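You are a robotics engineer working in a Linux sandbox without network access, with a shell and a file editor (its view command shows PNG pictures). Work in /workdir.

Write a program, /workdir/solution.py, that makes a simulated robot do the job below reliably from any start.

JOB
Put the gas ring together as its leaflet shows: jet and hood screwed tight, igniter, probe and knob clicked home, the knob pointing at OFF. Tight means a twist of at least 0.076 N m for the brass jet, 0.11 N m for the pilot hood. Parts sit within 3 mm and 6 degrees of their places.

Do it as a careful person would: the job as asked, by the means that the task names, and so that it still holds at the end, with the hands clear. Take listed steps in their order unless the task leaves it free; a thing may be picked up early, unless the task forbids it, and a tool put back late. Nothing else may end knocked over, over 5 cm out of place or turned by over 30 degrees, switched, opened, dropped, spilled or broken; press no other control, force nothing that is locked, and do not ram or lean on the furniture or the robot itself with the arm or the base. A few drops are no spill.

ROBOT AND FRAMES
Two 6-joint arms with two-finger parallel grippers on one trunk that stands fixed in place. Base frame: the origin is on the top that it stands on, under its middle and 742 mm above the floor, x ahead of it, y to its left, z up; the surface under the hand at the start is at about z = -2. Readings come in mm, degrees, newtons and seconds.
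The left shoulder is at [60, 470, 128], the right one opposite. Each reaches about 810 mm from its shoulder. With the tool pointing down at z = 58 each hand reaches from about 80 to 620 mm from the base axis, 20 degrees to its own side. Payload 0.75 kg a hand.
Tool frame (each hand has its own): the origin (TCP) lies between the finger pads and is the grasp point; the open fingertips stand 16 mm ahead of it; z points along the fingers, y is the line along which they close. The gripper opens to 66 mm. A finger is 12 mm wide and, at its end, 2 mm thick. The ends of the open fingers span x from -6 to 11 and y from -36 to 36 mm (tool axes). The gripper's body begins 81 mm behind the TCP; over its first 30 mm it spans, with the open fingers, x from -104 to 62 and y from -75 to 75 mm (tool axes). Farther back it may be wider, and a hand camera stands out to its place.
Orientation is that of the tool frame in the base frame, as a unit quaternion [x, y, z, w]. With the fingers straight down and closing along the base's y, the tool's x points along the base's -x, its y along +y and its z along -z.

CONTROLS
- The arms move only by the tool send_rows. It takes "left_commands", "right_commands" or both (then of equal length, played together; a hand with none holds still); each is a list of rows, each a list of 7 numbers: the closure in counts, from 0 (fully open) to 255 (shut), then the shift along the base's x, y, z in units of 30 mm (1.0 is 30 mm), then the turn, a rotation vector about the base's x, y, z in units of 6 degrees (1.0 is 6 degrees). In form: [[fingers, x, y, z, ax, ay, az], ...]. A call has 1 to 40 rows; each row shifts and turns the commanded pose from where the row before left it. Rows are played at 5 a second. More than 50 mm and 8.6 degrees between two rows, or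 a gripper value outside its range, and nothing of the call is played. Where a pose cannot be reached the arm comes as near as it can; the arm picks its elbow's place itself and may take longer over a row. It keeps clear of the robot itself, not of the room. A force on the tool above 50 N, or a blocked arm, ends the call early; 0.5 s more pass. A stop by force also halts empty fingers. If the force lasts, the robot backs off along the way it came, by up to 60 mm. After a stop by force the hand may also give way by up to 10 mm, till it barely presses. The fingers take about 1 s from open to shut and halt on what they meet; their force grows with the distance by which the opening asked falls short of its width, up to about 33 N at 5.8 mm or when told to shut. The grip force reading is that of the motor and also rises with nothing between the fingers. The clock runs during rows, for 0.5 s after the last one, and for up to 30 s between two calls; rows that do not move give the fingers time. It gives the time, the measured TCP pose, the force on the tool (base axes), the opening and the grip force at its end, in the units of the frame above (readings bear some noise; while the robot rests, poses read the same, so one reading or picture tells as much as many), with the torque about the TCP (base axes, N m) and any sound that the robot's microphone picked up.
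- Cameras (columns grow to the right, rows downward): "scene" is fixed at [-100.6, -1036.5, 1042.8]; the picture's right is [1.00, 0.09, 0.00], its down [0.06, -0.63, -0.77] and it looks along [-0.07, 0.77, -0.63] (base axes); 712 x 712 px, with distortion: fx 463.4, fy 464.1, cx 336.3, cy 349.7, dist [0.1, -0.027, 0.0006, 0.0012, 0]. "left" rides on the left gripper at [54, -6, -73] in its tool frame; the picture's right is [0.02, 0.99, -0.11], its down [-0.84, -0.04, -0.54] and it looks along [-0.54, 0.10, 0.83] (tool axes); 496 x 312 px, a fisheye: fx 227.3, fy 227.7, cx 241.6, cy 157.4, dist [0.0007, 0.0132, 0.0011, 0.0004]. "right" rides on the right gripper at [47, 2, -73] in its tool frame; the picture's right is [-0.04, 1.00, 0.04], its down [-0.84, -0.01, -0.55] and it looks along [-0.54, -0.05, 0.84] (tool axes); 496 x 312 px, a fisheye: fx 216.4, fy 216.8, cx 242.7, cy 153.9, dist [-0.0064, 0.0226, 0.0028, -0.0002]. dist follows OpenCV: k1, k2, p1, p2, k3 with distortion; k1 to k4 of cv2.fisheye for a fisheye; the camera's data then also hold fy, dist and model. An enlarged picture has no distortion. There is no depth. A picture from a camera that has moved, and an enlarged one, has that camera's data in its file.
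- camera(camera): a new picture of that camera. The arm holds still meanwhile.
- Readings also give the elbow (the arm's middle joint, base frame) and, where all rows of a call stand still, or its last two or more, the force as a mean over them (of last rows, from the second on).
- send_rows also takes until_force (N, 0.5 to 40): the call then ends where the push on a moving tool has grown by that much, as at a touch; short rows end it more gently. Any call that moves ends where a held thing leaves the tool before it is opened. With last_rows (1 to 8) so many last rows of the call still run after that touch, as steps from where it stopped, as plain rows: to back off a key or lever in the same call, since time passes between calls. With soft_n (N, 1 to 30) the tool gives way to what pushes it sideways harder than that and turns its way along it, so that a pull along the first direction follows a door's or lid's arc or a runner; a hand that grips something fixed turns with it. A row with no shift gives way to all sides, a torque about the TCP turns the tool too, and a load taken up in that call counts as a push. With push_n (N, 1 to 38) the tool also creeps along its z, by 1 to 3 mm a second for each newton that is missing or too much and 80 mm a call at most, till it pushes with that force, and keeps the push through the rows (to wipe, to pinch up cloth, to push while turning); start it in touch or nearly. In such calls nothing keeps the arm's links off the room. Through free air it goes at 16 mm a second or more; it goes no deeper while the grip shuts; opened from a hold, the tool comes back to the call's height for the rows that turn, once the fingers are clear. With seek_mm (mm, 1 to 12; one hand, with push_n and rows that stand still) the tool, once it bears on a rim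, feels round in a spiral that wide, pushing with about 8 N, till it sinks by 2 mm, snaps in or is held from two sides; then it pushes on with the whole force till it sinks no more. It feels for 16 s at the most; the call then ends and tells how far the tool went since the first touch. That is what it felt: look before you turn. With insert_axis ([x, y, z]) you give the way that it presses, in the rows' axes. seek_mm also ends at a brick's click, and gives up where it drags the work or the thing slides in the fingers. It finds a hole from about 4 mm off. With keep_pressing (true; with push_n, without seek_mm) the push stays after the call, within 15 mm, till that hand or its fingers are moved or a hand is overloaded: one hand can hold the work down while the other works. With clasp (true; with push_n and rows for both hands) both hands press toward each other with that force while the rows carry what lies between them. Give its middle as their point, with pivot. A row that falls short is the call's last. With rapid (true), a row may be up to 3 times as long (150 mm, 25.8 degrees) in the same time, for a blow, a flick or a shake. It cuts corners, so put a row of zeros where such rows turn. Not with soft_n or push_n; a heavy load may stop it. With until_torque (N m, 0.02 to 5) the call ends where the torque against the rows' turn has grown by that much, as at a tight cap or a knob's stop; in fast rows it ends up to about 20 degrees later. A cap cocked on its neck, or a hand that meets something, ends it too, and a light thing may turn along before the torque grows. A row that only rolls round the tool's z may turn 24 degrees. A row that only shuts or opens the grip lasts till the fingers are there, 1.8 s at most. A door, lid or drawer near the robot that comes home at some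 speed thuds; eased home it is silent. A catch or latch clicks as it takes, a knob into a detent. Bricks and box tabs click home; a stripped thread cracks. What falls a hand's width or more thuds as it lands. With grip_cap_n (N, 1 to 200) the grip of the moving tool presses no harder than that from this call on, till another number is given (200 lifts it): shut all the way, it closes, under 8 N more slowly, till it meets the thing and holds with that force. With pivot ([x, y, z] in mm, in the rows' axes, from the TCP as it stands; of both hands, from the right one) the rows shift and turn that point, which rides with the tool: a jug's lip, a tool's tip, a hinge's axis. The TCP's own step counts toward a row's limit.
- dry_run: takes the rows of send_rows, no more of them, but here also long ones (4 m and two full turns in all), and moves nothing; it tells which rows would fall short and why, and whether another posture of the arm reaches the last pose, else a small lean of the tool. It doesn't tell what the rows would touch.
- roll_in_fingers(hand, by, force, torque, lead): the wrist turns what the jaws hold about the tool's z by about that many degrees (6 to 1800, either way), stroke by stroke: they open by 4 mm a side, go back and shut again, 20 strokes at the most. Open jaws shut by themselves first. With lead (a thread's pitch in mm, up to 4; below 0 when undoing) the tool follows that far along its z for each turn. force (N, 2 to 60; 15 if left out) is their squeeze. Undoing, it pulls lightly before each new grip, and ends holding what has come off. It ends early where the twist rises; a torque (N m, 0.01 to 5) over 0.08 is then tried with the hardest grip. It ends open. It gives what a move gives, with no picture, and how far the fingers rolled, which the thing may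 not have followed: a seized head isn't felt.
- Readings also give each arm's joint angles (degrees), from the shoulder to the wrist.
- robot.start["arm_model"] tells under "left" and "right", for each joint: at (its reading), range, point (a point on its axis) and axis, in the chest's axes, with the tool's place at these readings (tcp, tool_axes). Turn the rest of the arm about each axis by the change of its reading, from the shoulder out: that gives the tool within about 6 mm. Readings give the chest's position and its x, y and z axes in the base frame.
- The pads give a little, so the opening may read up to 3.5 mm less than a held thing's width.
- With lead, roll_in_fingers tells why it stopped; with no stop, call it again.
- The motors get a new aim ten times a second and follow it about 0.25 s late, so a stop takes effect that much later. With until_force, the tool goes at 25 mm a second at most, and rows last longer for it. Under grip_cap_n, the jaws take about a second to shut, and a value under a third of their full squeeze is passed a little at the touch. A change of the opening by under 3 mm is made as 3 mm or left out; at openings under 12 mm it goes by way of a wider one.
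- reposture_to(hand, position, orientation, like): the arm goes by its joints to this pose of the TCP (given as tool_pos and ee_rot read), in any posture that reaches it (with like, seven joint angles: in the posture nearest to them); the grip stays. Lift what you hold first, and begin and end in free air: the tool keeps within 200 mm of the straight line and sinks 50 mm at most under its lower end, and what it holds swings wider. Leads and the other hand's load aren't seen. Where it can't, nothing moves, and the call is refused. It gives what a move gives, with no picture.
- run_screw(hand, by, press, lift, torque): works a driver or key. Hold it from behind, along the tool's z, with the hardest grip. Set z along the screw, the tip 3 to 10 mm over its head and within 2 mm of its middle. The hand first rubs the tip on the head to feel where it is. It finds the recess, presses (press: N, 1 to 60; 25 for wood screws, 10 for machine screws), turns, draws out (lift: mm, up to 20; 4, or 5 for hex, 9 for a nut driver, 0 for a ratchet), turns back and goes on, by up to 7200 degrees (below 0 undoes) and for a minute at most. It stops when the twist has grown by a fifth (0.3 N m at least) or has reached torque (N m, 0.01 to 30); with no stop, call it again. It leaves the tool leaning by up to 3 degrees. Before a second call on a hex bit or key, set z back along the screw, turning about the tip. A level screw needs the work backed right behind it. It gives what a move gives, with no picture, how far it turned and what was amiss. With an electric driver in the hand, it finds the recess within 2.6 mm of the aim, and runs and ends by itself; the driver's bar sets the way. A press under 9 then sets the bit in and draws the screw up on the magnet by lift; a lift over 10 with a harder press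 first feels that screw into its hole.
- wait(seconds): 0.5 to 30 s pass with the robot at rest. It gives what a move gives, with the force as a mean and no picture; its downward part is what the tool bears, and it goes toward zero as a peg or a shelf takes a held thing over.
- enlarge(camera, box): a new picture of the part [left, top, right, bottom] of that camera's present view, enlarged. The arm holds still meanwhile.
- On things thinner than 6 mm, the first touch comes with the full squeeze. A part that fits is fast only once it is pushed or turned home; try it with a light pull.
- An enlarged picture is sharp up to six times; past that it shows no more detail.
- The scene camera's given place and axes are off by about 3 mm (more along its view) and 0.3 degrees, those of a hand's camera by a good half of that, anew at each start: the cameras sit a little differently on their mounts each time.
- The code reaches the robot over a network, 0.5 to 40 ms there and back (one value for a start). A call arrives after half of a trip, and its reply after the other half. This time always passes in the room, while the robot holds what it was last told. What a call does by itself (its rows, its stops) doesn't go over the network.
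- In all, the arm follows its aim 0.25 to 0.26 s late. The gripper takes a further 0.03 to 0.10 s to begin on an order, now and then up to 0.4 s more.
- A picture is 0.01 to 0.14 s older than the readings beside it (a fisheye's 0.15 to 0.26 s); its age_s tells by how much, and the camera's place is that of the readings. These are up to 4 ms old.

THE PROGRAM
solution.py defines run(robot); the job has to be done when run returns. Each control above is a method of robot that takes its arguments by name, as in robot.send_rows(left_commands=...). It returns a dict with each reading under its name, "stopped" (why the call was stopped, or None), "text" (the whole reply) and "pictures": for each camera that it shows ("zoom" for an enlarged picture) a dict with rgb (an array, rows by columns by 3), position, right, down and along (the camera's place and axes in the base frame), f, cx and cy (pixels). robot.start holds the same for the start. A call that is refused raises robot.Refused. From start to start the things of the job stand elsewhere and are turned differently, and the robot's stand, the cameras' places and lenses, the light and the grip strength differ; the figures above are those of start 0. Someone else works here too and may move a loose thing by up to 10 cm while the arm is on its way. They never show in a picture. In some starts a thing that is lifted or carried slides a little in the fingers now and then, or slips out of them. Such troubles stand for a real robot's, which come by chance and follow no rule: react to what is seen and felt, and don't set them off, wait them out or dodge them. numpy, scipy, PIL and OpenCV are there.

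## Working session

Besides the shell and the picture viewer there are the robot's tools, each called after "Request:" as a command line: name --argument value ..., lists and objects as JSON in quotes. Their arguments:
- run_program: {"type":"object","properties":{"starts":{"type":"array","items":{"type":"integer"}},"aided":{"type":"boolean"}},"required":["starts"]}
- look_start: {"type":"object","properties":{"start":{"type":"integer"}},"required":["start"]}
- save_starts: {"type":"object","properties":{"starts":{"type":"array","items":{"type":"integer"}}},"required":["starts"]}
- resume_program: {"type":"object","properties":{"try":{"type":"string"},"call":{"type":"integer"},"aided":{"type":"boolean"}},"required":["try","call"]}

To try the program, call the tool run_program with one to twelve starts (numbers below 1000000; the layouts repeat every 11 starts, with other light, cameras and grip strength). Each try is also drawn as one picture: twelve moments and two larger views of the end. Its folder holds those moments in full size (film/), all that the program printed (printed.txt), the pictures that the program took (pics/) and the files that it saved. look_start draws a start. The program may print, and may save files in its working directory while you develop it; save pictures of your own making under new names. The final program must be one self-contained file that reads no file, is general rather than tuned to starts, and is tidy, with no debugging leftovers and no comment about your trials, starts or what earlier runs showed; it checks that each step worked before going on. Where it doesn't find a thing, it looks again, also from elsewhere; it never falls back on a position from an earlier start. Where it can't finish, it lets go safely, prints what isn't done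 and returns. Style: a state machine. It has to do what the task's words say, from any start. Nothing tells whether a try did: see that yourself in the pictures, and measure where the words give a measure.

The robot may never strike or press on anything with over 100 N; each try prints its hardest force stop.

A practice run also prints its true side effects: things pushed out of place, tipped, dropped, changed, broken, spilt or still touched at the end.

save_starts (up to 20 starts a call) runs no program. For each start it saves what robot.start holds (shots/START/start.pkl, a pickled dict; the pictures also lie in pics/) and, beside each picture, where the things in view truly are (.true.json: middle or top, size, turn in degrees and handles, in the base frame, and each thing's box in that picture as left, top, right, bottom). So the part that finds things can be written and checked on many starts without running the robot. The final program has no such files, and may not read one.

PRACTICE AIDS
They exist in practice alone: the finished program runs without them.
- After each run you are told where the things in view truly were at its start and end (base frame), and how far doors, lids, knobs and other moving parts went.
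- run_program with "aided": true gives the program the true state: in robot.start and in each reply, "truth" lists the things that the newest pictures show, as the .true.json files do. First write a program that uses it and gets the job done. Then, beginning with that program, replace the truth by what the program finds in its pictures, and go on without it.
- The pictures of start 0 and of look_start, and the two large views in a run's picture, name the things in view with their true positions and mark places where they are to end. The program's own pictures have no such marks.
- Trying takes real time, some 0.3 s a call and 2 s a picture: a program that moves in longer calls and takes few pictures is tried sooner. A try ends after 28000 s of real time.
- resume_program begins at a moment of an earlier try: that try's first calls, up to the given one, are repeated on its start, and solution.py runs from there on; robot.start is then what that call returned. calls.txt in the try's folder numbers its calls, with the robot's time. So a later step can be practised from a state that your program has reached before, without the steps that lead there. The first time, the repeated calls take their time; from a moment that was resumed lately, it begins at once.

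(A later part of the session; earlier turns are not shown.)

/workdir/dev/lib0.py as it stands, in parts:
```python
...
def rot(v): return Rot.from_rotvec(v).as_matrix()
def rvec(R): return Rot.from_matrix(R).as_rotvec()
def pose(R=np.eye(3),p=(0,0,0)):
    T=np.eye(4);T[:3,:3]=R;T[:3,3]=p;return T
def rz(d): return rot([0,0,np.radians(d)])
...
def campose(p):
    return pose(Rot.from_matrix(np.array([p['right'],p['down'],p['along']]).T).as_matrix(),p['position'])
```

View /workdir/pics/m.png

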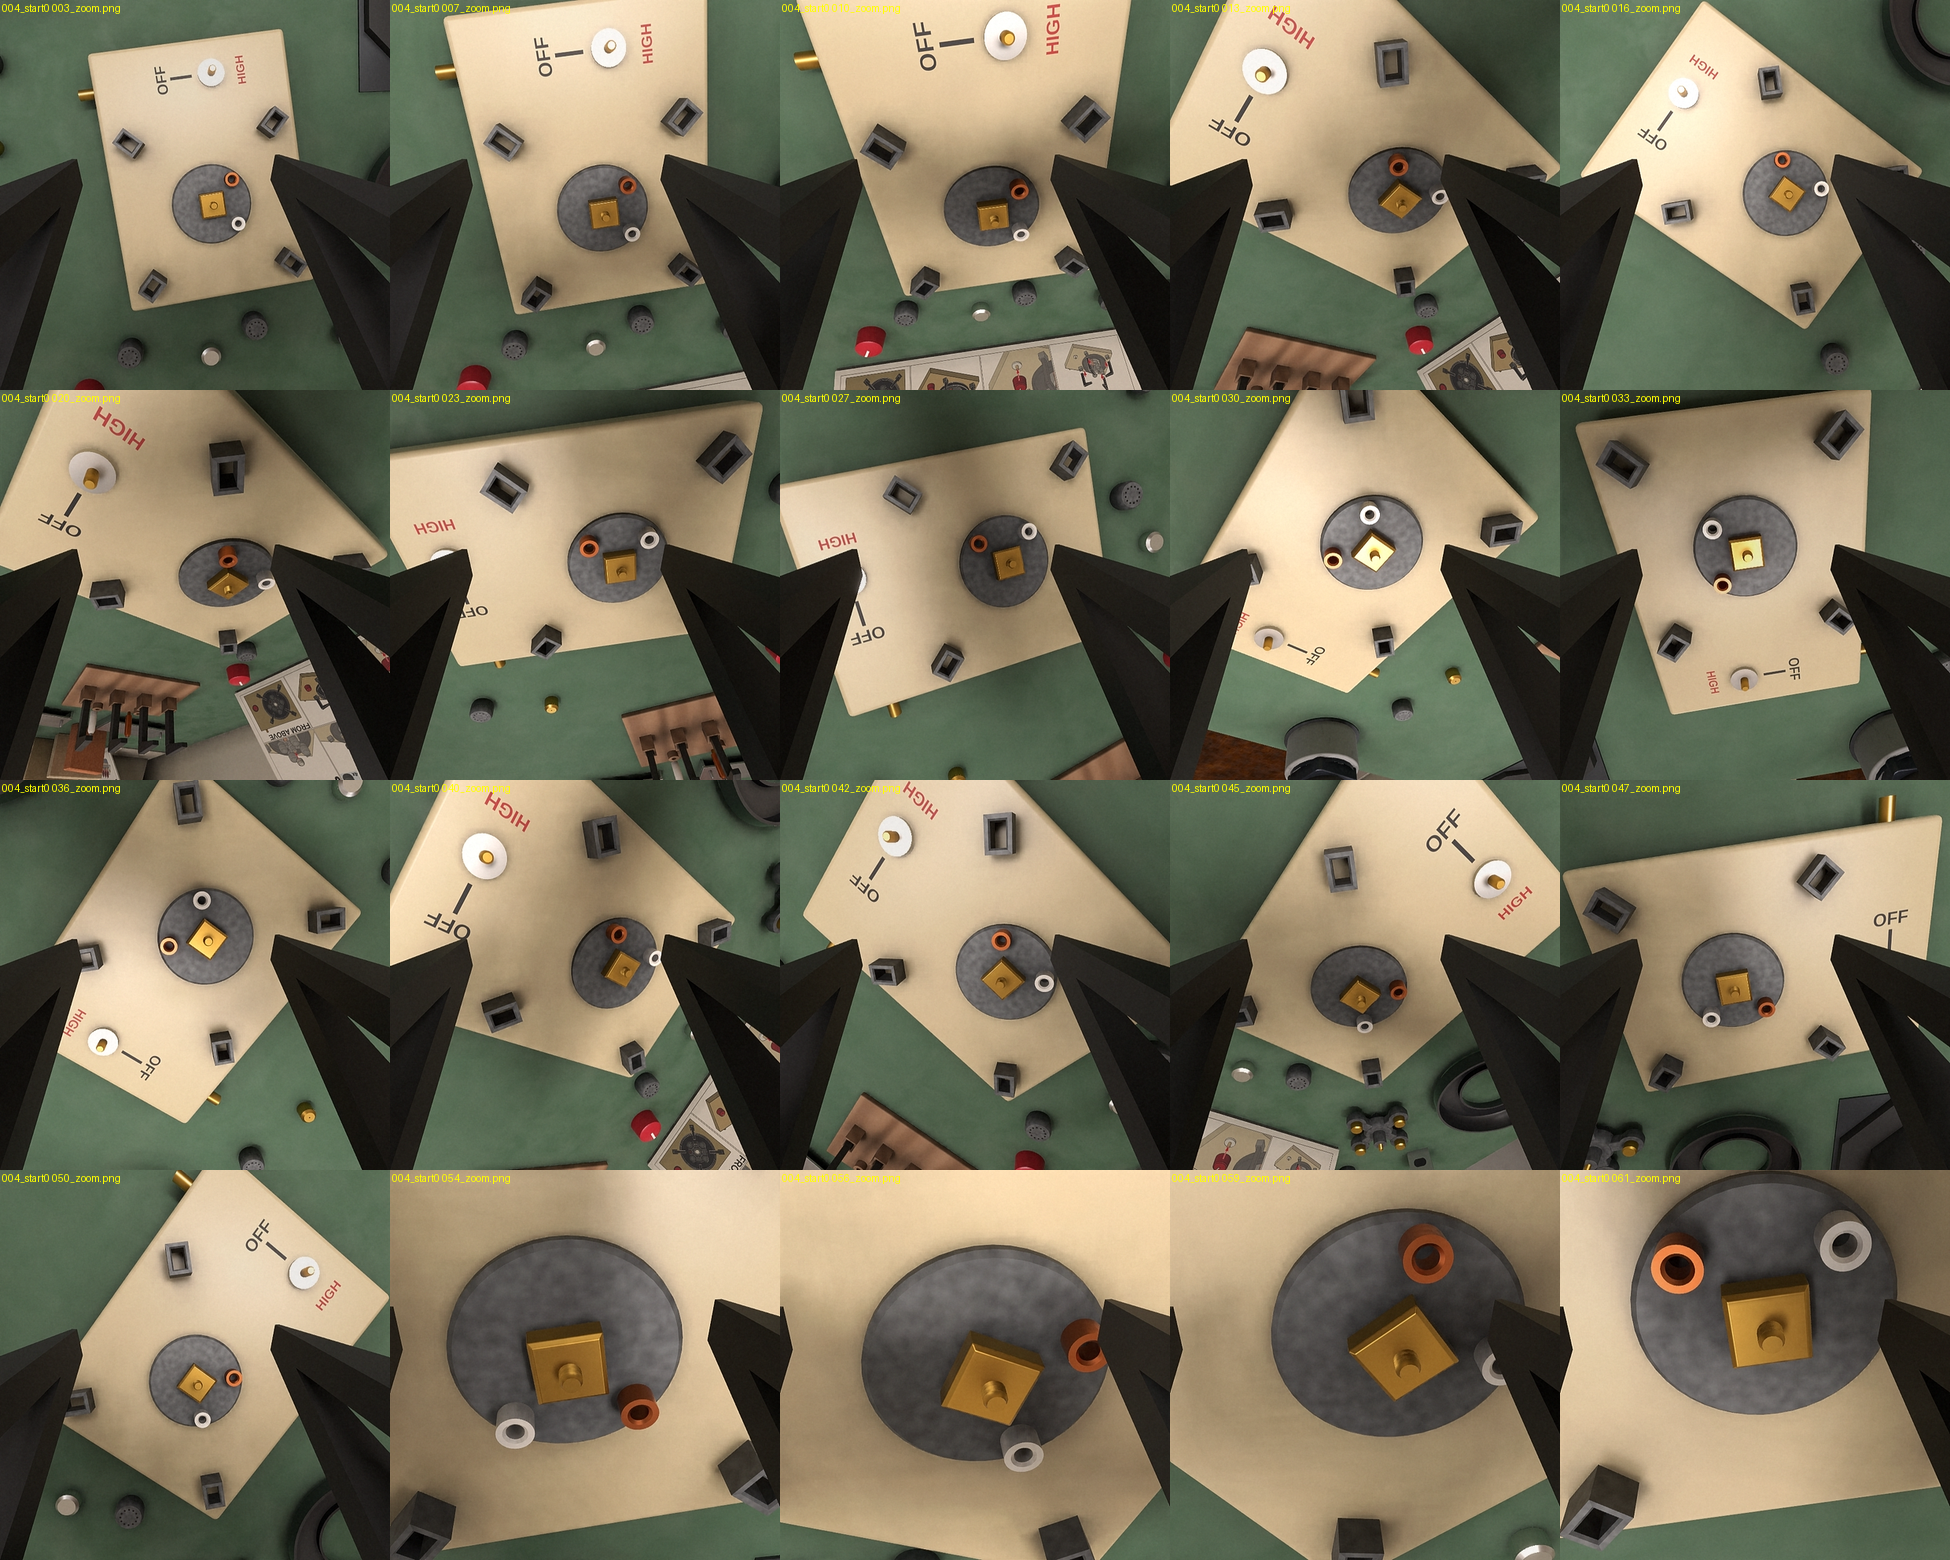

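View /workdir/pics/m2.png

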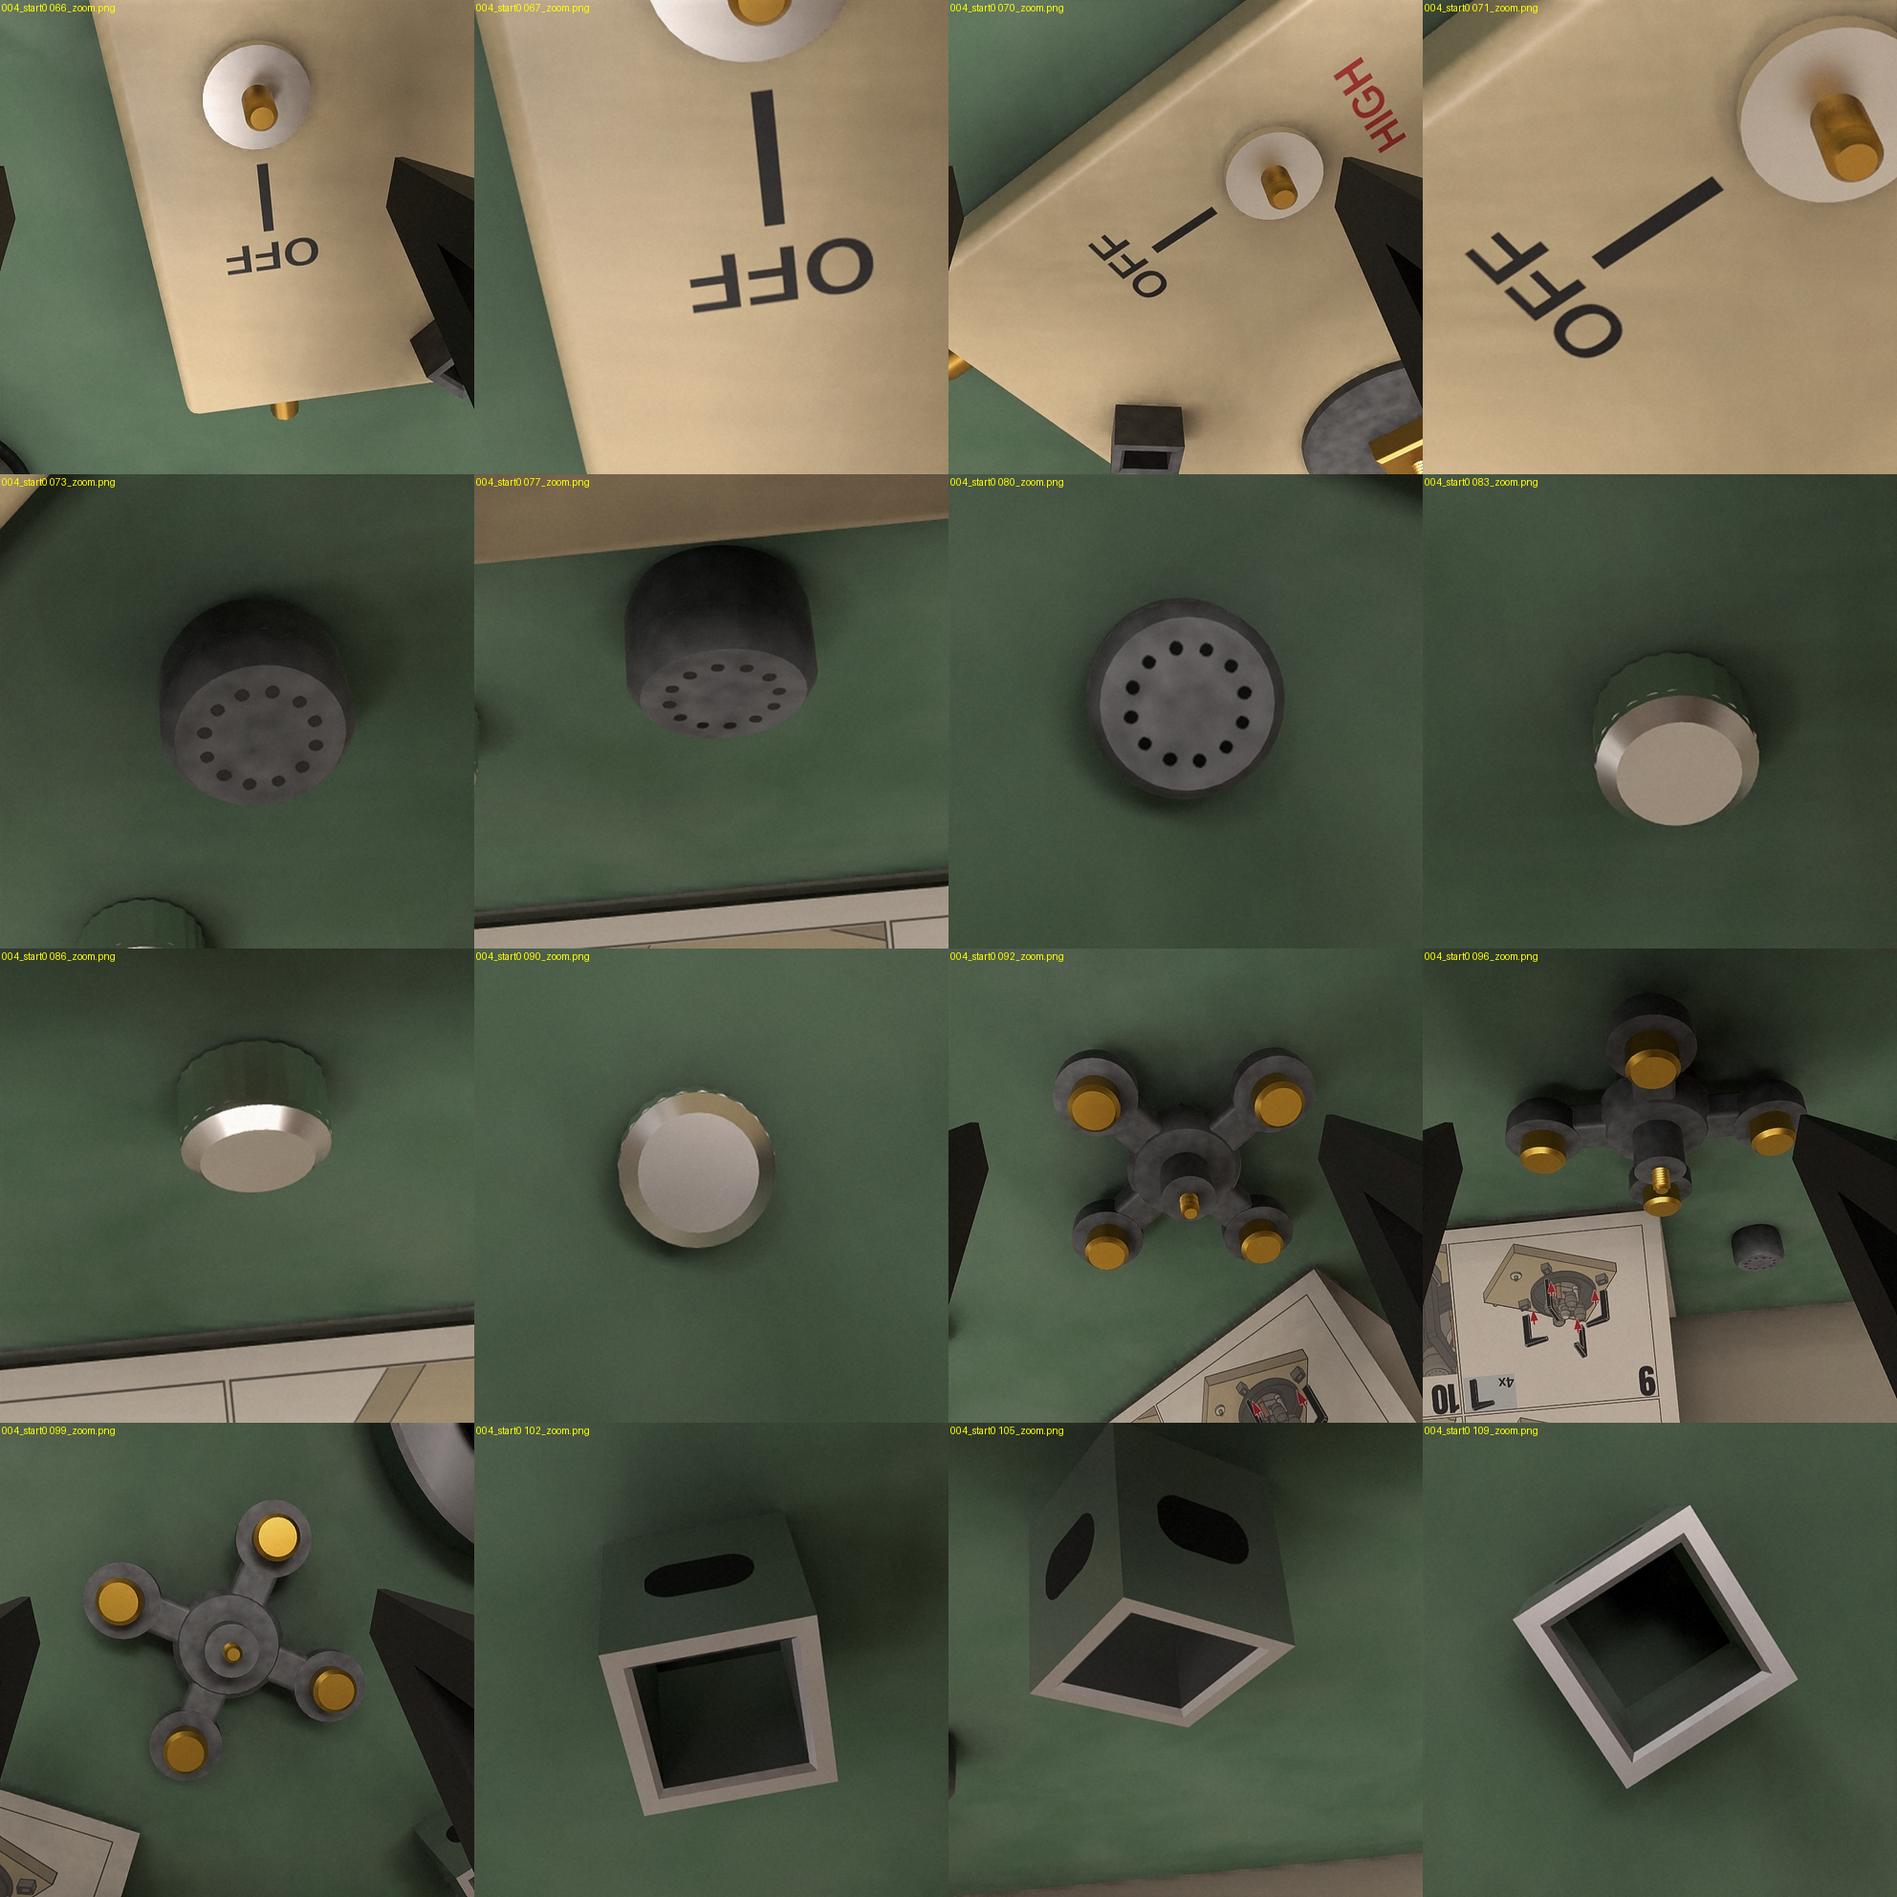

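View /workdir/pics/m3.png

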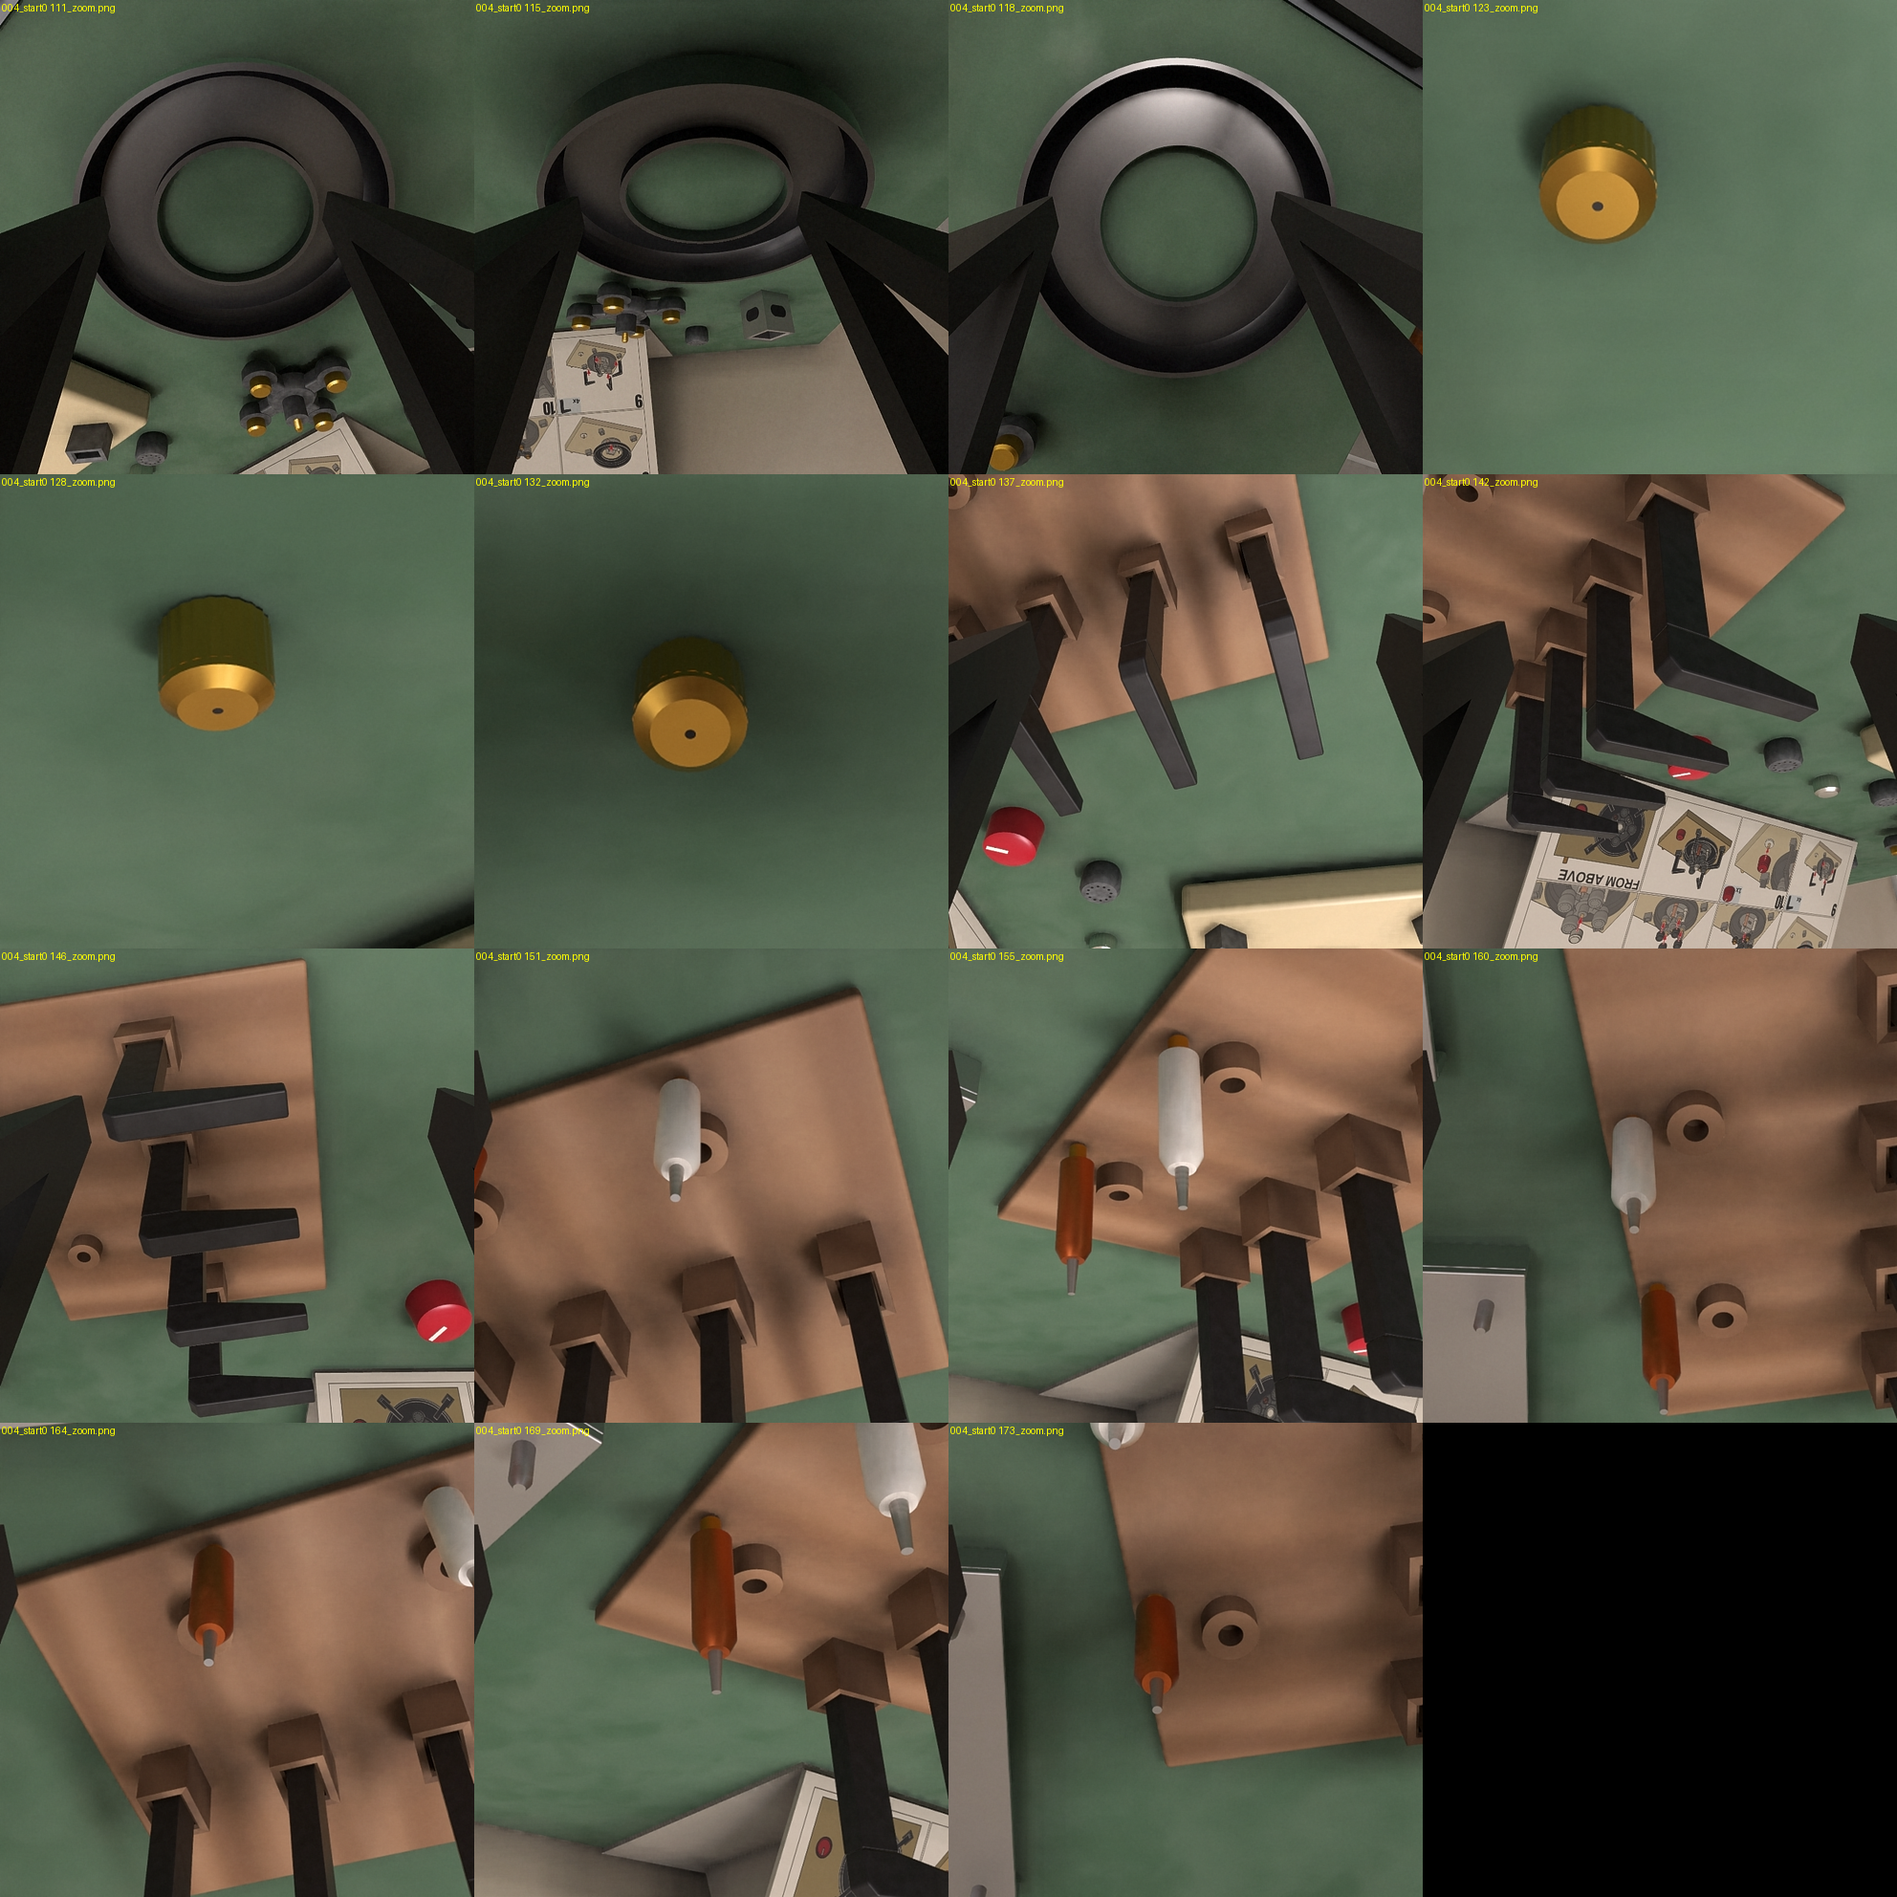

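```bash
cd /workdir && cat > dev/vis0.py <<'EOF'
from lib0 import *
from scipy.spatial import ConvexHull
inv=np.linalg.inv
def app(T,P): return np.asarray(P)@T[:3,:3].T+T[:3,3]
def se3(x): return pose(rot(x[3:]),x[:3])
def log3(T): return np.r_[T[:3,3],rvec(T[:3,:3])]
class Shape:
    def __init__(s,solid=True):
        s.P=np.zeros((0,3));s.D=np.zeros((0,3));s.limbs=np.zeros((0,6));s.solids=[];s.solid_on=solid
    def add(s,P,D):
        s.P=np.vstack([s.P,P]);s.D=np.vstack([s.D,np.broadcast_to(D,np.shape(P))])
    def line(s,a,b,n):
        a,b=np.array(a,float),np.array(b,float);t=(np.arange(n)+.7)/(n+.4)
        s.add(a+t[:,None]*(b-a),(b-a)/np.linalg.norm(b-a))
    def loop(s,C,n):
        for a,b in zip(C,np.roll(C,-1,0)): s.line(a,b,n)
    def ring(s,r,z,n,c=(0,0)):
        a=np.arange(n)*2*np.pi/n
        s.add(np.c_[c[0]+r*np.cos(a),c[1]+r*np.sin(a),z+0*a],np.c_[-np.sin(a),np.cos(a),0*a])
    def solid(s,V):
        if s.solid_on: s.solids.append(np.unique(np.round(ConvexHull(V).equations,5),axis=0))
    def lathe(s,prof,n,c=(0,0),m=3,skip=()):
        a=np.arange(20)*2*np.pi/20
        for i,(r,z) in enumerate(prof):
            if i not in skip: s.ring(r,z,n,c)
        for k,((r0,z0),(r1,z1)) in enumerate(zip(prof,prof[1:])):
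            mk=m[k] if np.ndim(m) else m
            for t in (np.arange(mk)+.5)/max(mk,1):
                for side in (-1,1): s.limbs=np.vstack([s.limbs,[c[0],c[1],z0+t*(z1-z0),r0+t*(r1-r0),(r1-r0)/(z1-z0),side]])
        s.solid(np.vstack([np.c_[c[0]+r*np.cos(a),c[1]+r*np.sin(a),z+0*a] for r,z in prof]))
    def prism(s,A,B,n,m):
        s.loop(A,n);s.loop(B,n)
        for a,b in zip(A,B):
            if m: s.line(a,b,m)
        s.solid(np.vstack([A,B]))
    def outline(s,eye):
        x,y,z,r,k,side=s.limbs.T
        d=np.hypot(eye[0]-x,eye[1]-y)+1e-9;c=(r+k*(eye[2]-z))/d
        a=np.arctan2(eye[1]-y,eye[0]-x)+side*np.arccos(np.clip(c,-1,1))
        P=np.c_[x+r*np.cos(a),y+r*np.sin(a),z];D=np.c_[k*np.cos(a),k*np.sin(a),1+0*a]
        return np.vstack([s.P,P]),np.vstack([s.D,D]),np.r_[np.ones(len(s.P),bool),abs(c)<.9]
    def hides(s,eye,P,grow=-0.08):
        out=np.zeros(len(P),bool)
        for E in s.solids:
            a=E[:,:3]@eye+E[:,3]-grow;b=(P-eye)@E[:,:3].T
            t=-a/np.where(abs(b)<1e-9,1e-9,b)
            out|=np.where(b<0,t,0).max(1)<np.where(b>=0,t,1).min(1).clip(None,1)
        return out
def rect(a,b,z,c=(0,0),yaw=0):
    return np.array([[a,b,0],[-a,b,0],[-a,-b,0],[a,-b,0]],float)@rz(yaw).T+[c[0],c[1],z]
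class Pic:
    def __init__(s,p):
        s.rgb=p['rgb'];s.f=p['f'];s.c=np.array([p['cx'],p['cy']]);s.T=campose(p)
        s.lab=cv2.GaussianBlur(np.log(s.rgb.astype(np.float32)+25),(0,0),0.8)
    def proj(s,X): return s.f*X[...,:2]/np.maximum(X[...,2:],1e-3)+s.c
    def samples(s,T,shape,hide=None):
        eye=inv(T)[:3,3];P,D,ok=shape.outline(eye)
        X=app(T,P);u=s.proj(X);t=s.proj(app(T,P+.01*D))-u;l=np.linalg.norm(t,axis=1)+1e-12;t/=l[:,None]
        ok&=(X[:,2]>10)&(u>3).all(1)&(u<s.rgb.shape[0]-4).all(1)&(l*X[:,2]/s.f>.002)
        ok[ok]=~shape.hides(eye,P[ok])
        if hide is not None: ok[ok]=~hide(X[ok])
        return np.flatnonzero(ok),P[ok],u[ok],np.c_[-t[ok,1],t[ok,0]]
    def edges(s,u,n,R):
        k=np.arange(-R-2,R+3);t=np.c_[n[:,1],-n[:,0]]
        g=0
        for j in (-2,-1,0,1,2):
            m=(u[:,None]+k[None,:,None]*n[:,None]+j*t[:,None]).astype(np.float32)
            g=g+cv2.remap(s.lab,m[...,0],m[...,1],cv2.INTER_LINEAR,borderMode=cv2.BORDER_REPLICATE)/5
        g=np.linalg.norm(g[:,2:]-g[:,:-2],axis=2)
        a,b,c=g[:,:-2],g[:,1:-1],g[:,2:]
        peak=(b>a)&(b>=c)
        pos=k[2:-2]+np.where(peak,.5*(a-c)/np.minimum(a-2*b+c,-1e-9),0)
        return pos,peak*b**2/(b**2+.15**2)*(b>.05)
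    def jac(s,T,P,n):
        X=app(T,P);g=np.c_[n,-(n*X[:,:2]).sum(1)/X[:,2]]*s.f/X[:,2:]@T[:3,:3]
        return np.c_[g,np.cross(P,g)]
    def fit(s,T0,shape,C,R=12,hide=None,T=None):
        T=T0 if T is None else T;Ci=inv(C)
        for R,sig in ((R,(R/2,R/2,R/3,R/3,R/4)),(max(4,R//2),(2.5,2,1.5,1.5,1.2)),(3,(1,.8,.7,.6))):
            idx,P,u,n=s.samples(T,shape,hide)
            if len(P)<5: return T,0,None
            pos,w=s.edges(u,n,R)
            for sg in sig:
                d=pos-((s.proj(app(T,P))-u)*n).sum(1)[:,None]
                p=w*np.exp(-.5*(d/sg)**2);tot=p.sum(1);e=(p*d).sum(1)/(tot+1e-9);W=tot/(tot+.15)
                J=s.jac(T,P,n);H=J.T@(J*W[:,None])/sg**2
                T=T@se3(np.linalg.solve(H+Ci,J.T@(W*e)/sg**2-Ci@log3(inv(T0)@T)))
        k=p.argmax(1);r=np.arange(len(k))
        return T,W.mean(),(idx,u+n*pos[r,k][:,None],n,W)
    def maps(s,step):
        im=cv2.resize(s.lab,None,fx=1/step,fy=1/step,interpolation=cv2.INTER_AREA) if 0 else s.lab
        gx,gy=cv2.Sobel(im,cv2.CV_32F,1,0)/4,cv2.Sobel(im,cv2.CV_32F,0,1)/4
        a,b,m=(gx*gx-gy*gy).sum(2),2*(gx*gy).sum(2),(gx*gx+gy*gy).sum(2)
        out=[]
        for k in range(12):
            e=np.maximum((a*np.cos(k*np.pi/6)+b*np.sin(k*np.pi/6))/(m+1e-9),0)**3*m/(m+.12**2)
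            e=cv2.dilate(e.astype(np.float32),np.ones((step+1,step+1)))[::step,::step]
            out.append(cv2.GaussianBlur(e,(0,0),.7))
        return np.array(out)
    def search(s,Ts,shape,R,step=4,hide=None):
        r=int(R/step);M=np.pad(s.maps(step),((0,0),(r+1,r+1),(r+1,r+1)));best=(-1,None)
        for T in Ts:
            idx,P,u,n=s.samples(T,shape,hide);acc=np.zeros((2*r+1,2*r+1),np.float32)
            if len(P)<5: continue
            for (x,y),k in zip(np.round(u/step).astype(int)+1,np.round(np.arctan2(n[:,1],n[:,0])*12/np.pi).astype(int)%12):
                acc+=M[k,y:y+2*r+1,x:x+2*r+1]
            y,x=np.unravel_index(acc.argmax(),acc.shape);v=acc.max()/(len(P)+10)
            if v>best[0]:
                a=np.r_[(u.mean(0)-s.c)/s.f,1];b=a+np.r_[(x-r)*step/s.f,(y-r)*step/s.f,0]
                best=(v,pose(rot(np.cross(a,b)/np.linalg.norm(a)/np.linalg.norm(b)))@T)
        return best
    def draw(s,T,shape,hide=None,im=None,k=2,col=(0,255,255)):
        if im is None: im=cv2.resize((255*(s.rgb/255)**.6).astype(np.uint8),None,fx=k,fy=k,interpolation=cv2.INTER_CUBIC)
        idx,P,u,n=s.samples(T,shape,hide);t=np.c_[n[:,1],-n[:,0]]
        for a,b in zip((u+.5)*k-.5-2*t,(u+.5)*k-.5+2*t):
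            cv2.line(im,tuple(np.round(a*16).astype(int)),tuple(np.round(b*16).astype(int)),col,1,cv2.LINE_AA,4)
        return im
def sheet(ims,cols,out='/workdir/pics/m.png',size=None):
    if size: ims=[cv2.resize(i,(size,size*i.shape[0]//i.shape[1]),interpolation=cv2.INTER_AREA) for i in ims]
    ims=list(ims)+[np.zeros_like(ims[0])]*(-len(ims)%cols)
    cv2.imwrite(out,np.vstack([np.hstack(ims[i:i+cols]) for i in range(0,len(ims),cols)])[...,::-1])
def bundle(make,par,free,views,iters=3,verbose=True):
    """views: dicts with pic,T,hide,C,T0"""
    par=dict(par)
    for it in range(iters):
        sh=make(par,True);n=len(free);H=np.eye(n)*.3;g=np.zeros(n)
        alts=[make({**par,k:par[k]+1e-3},False) for k in free];rms=[]
        for v in views:
            pic=v['pic'];v['T'],v['score'],m=pic.fit(v['T0'],sh,v['C'],v.get('R',6),v['hide'],v['T'])
            if m is None: continue
            T=v['T'];eye=inv(T)[:3,3]
            sg=v.get('sg',1.5)
            idx,P,u,nn=pic.samples(T,sh,v['hide']);pos,w=pic.edges(u,nn,int(3*sg+1))
            p=w*np.exp(-.5*(pos/sg)**2);tot=p.sum(1);e=pos[np.arange(len(p)),p.argmax(1)];W=tot/(tot+.15)
            J=pic.jac(T,P,nn)
            Jp=np.array([(J[:,:3]*(a.outline(eye)[0][idx]-P)).sum(1)/1e-3 for a in alts]).T
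            Ci=inv(v['C'])
            A=inv(J.T@(J*W[:,None])+Ci);B=Jp.T@(J*W[:,None]);b=J.T@(W*e)-Ci@log3(inv(v['T0'])@T)
            H+=Jp.T@(Jp*W[:,None])-B@A@B.T;g+=Jp.T@(W*e)-B@A@b
            rms.append(np.sqrt((W*e*e).sum()/W.sum()))
        d=np.linalg.solve(H,g)
        for k,x in zip(free,d): par[k]=round(float(par[k]+x),3)
    if verbose: print('rms %.2f score %.2f'%(np.mean(rms),np.mean([v['score'] for v in views])),{k:round(par[k],2) for k in free})
    return par
def finger_hide(mount,width):
    sh=Shape()
    for sd in (-1,1):
        y=width/2
        sh.solid(np.array([[x,sd*(y+t),z] for x,t,z in [(-7,0,17),(12,0,17),(-7,4,17),(12,4,17),(-22,0,-60),(22,0,-60),(-22,38,-60),(22,38,-60)]]))
    return lambda X: sh.hides(mount[:3,3],app(mount,X),1.5)
EOF
cat > dev/fitbody.py <<'EOF'
from vis0 import *
np.set_printoptions(precision=2,suppress=True,linewidth=200)
def body(p,solid=True):
    s=Shape(solid);g=type('P',(),p);z=g.z
    s.lathe([(g.pr,z),(g.pr2,z+g.ph)],60,m=0)
    s.prism(rect(g.b,g.b,z+g.ph),rect(g.b,g.b,z+g.bh-g.bc),6,1);s.loop(rect(g.b2,g.b2,z+g.bh),6)
    s.solid(np.vstack([rect(g.b,g.b,z+g.bh-g.bc),rect(g.b2,g.b2,z+g.bh)]))
    s.lathe([(g.sr,z+g.bh),(g.sr,z+g.sh-.7),(g.sr2,z+g.sh)],10,m=(2,0),skip=(1,))
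    for x in (-1,1):
        c=(x*g.ux,-g.uy);s.lathe([(g.ur,z+g.ph),(g.ur,z+g.uh)],20,c,m=2);s.ring(g.ui,z+g.uh,10,c);s.ring(g.ui2,z+g.uh-.05,0 or 1,c)
    for a in (45,135,225,315):
        c=g.kr*rz(a)[:2,0]
        s.prism(rect(g.ka,g.kb,z,c,a),rect(g.ka,g.kb,z+g.kh,c,a),5,4);s.loop(rect(g.kai,g.kbi,z+g.kh,c,a),3)
    c=(g.nx,g.ny)
    s.lathe([(g.nr,z),(g.nr,z+g.nh)],24,c,m=0)
    s.lathe([(g.mr,z+g.nh),(g.mr,z+g.mh-1),(g.mr2,z+g.mh)],10,c,m=(3,0),skip=(1,))
    A=np.array([[g.nx+g.lw,g.l0,z],[g.nx+g.lw,g.l1,z],[g.nx-g.lw,g.l1,z],[g.nx-g.lw,g.l0,z]])
    s.line(A[0],A[1],6);s.line(A[2],A[3],6);s.line(A[1],A[2],1);s.line(A[3],A[0],1)
    cx=(g.x0+g.x1)/2;hx=(g.x1-g.x0)/2
    s.loop(rect(hx,g.hy,z-g.ez,(cx,0)),14)
    return s
par=dict(z=32,pr=38,pr2=37.5,ph=4,b=12.5,b2=11.5,bh=12,bc=1,sr=3.5,sr2=3,sh=20,ux=21,uy=21,ur=6.3,uh=12,ui=4.2,ui2=3,kr=96,ka=11.5,kb=8,kh=17,kai=8.5,kbi=5.5,nx=131,ny=-18,nr=13.5,nh=3,mr=4,mr2=3,mh=17,lw=1.5,l0=1,l1=21,x0=-94,x1=166,hy=96,ez=1)
if __name__=='__main__':
    d=pickle.load(open('/workdir/runs/004_start0/left.pkl','rb'))
    Tb=pose(rz(-174),(250,175,-2))@pose(p=(-35,-7,0))
    views=[];sh=body(par)
    for e in d['log']:
        if e['kind']!='pic' or e['tag'] not in('body','burner','spindle'): continue
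        pic=Pic(e['pic']);Tt=pose(Rot.from_quat(e['r']['left_ee_rot']).as_matrix(),e['r']['left_tool_pos']);mount=inv(Tt)@pic.T
        if pic.f>1000: continue
        hide=finger_hide(mount,66);T0=inv(pic.T)@Tb
        sc,T=pic.search([pose(rz(a),(0,0,z))@T0 for a in (-4,-2,0,2,4) for z in (-10,0,10)],sh,70,4,hide)
        C=np.diag([20,20,20,.2,.2,.2])**2
        T,s2,m=pic.fit(T0,sh,C,12,hide,T)
        views.append(dict(pic=pic,T=T,T0=T0,C=C,hide=hide,e=e))
    free=[k for k in par if k not in('z','kr','ui2','bc')]
    for sg in (3,2,1.5,1,.8):
        for v in views: v['sg']=sg;v['R']=8 if sg>1 else 4
        par=bundle(body,par,free,views,4,sg<1)
    print(np.array([v['score'] for v in views]))
    sh=body(par)
    sheet([views[i]['pic'].draw(views[i]['T'],sh,views[i]['hide']) for i in (5,9,19,22)],2,size=800)
    pickle.dump((par,[(v['e'],v['T']) for v in views]),open('/workdir/dev/body.pkl','wb'))
EOF
cd dev && time python3 fitbody.py
```

```text
rms 0.49 score 0.74 {'pr': 38.64, 'pr2': 38.57, 'ph': 3.64, 'b': 11.01, 'b2': 11.5, 'bh': 12.86, 'sr': 3.39, 'sr2': 2.5, 'sh': 21.42, 'ux': 21.08, 'uy': 21.06, 'ur': 6.39, 'uh': 14.37, 'ui': 4.12, 'ka': 11.18, 'kb': 8.49, 'kh': 15.71, 'kai': 7.51, 'kbi': 4.87, 'nx': 122.96, 'ny': -17.96, 'nr': 12.51, 'nh': 3.5, 'mr': 3.49, 'mr2': 2.46, 'mh': 14.87, 'lw': 1.36, 'l0': 0.43, 'l1': 20.92, 'x0': -93.95, 'x1': 156.69, 'hy': 93.91, 'ez': 2.65}
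[0.77 0.76 0.77 0.75 0.76 0.74 0.75 0.75 0.73 0.75 0.78 0.76 0.76 0.74 0.74 0.76 0.71 0.69 0.68 0.68 0.71 0.76 0.72]
real	0m14.999s
user	0m14.508s
sys	0m0.431s
```

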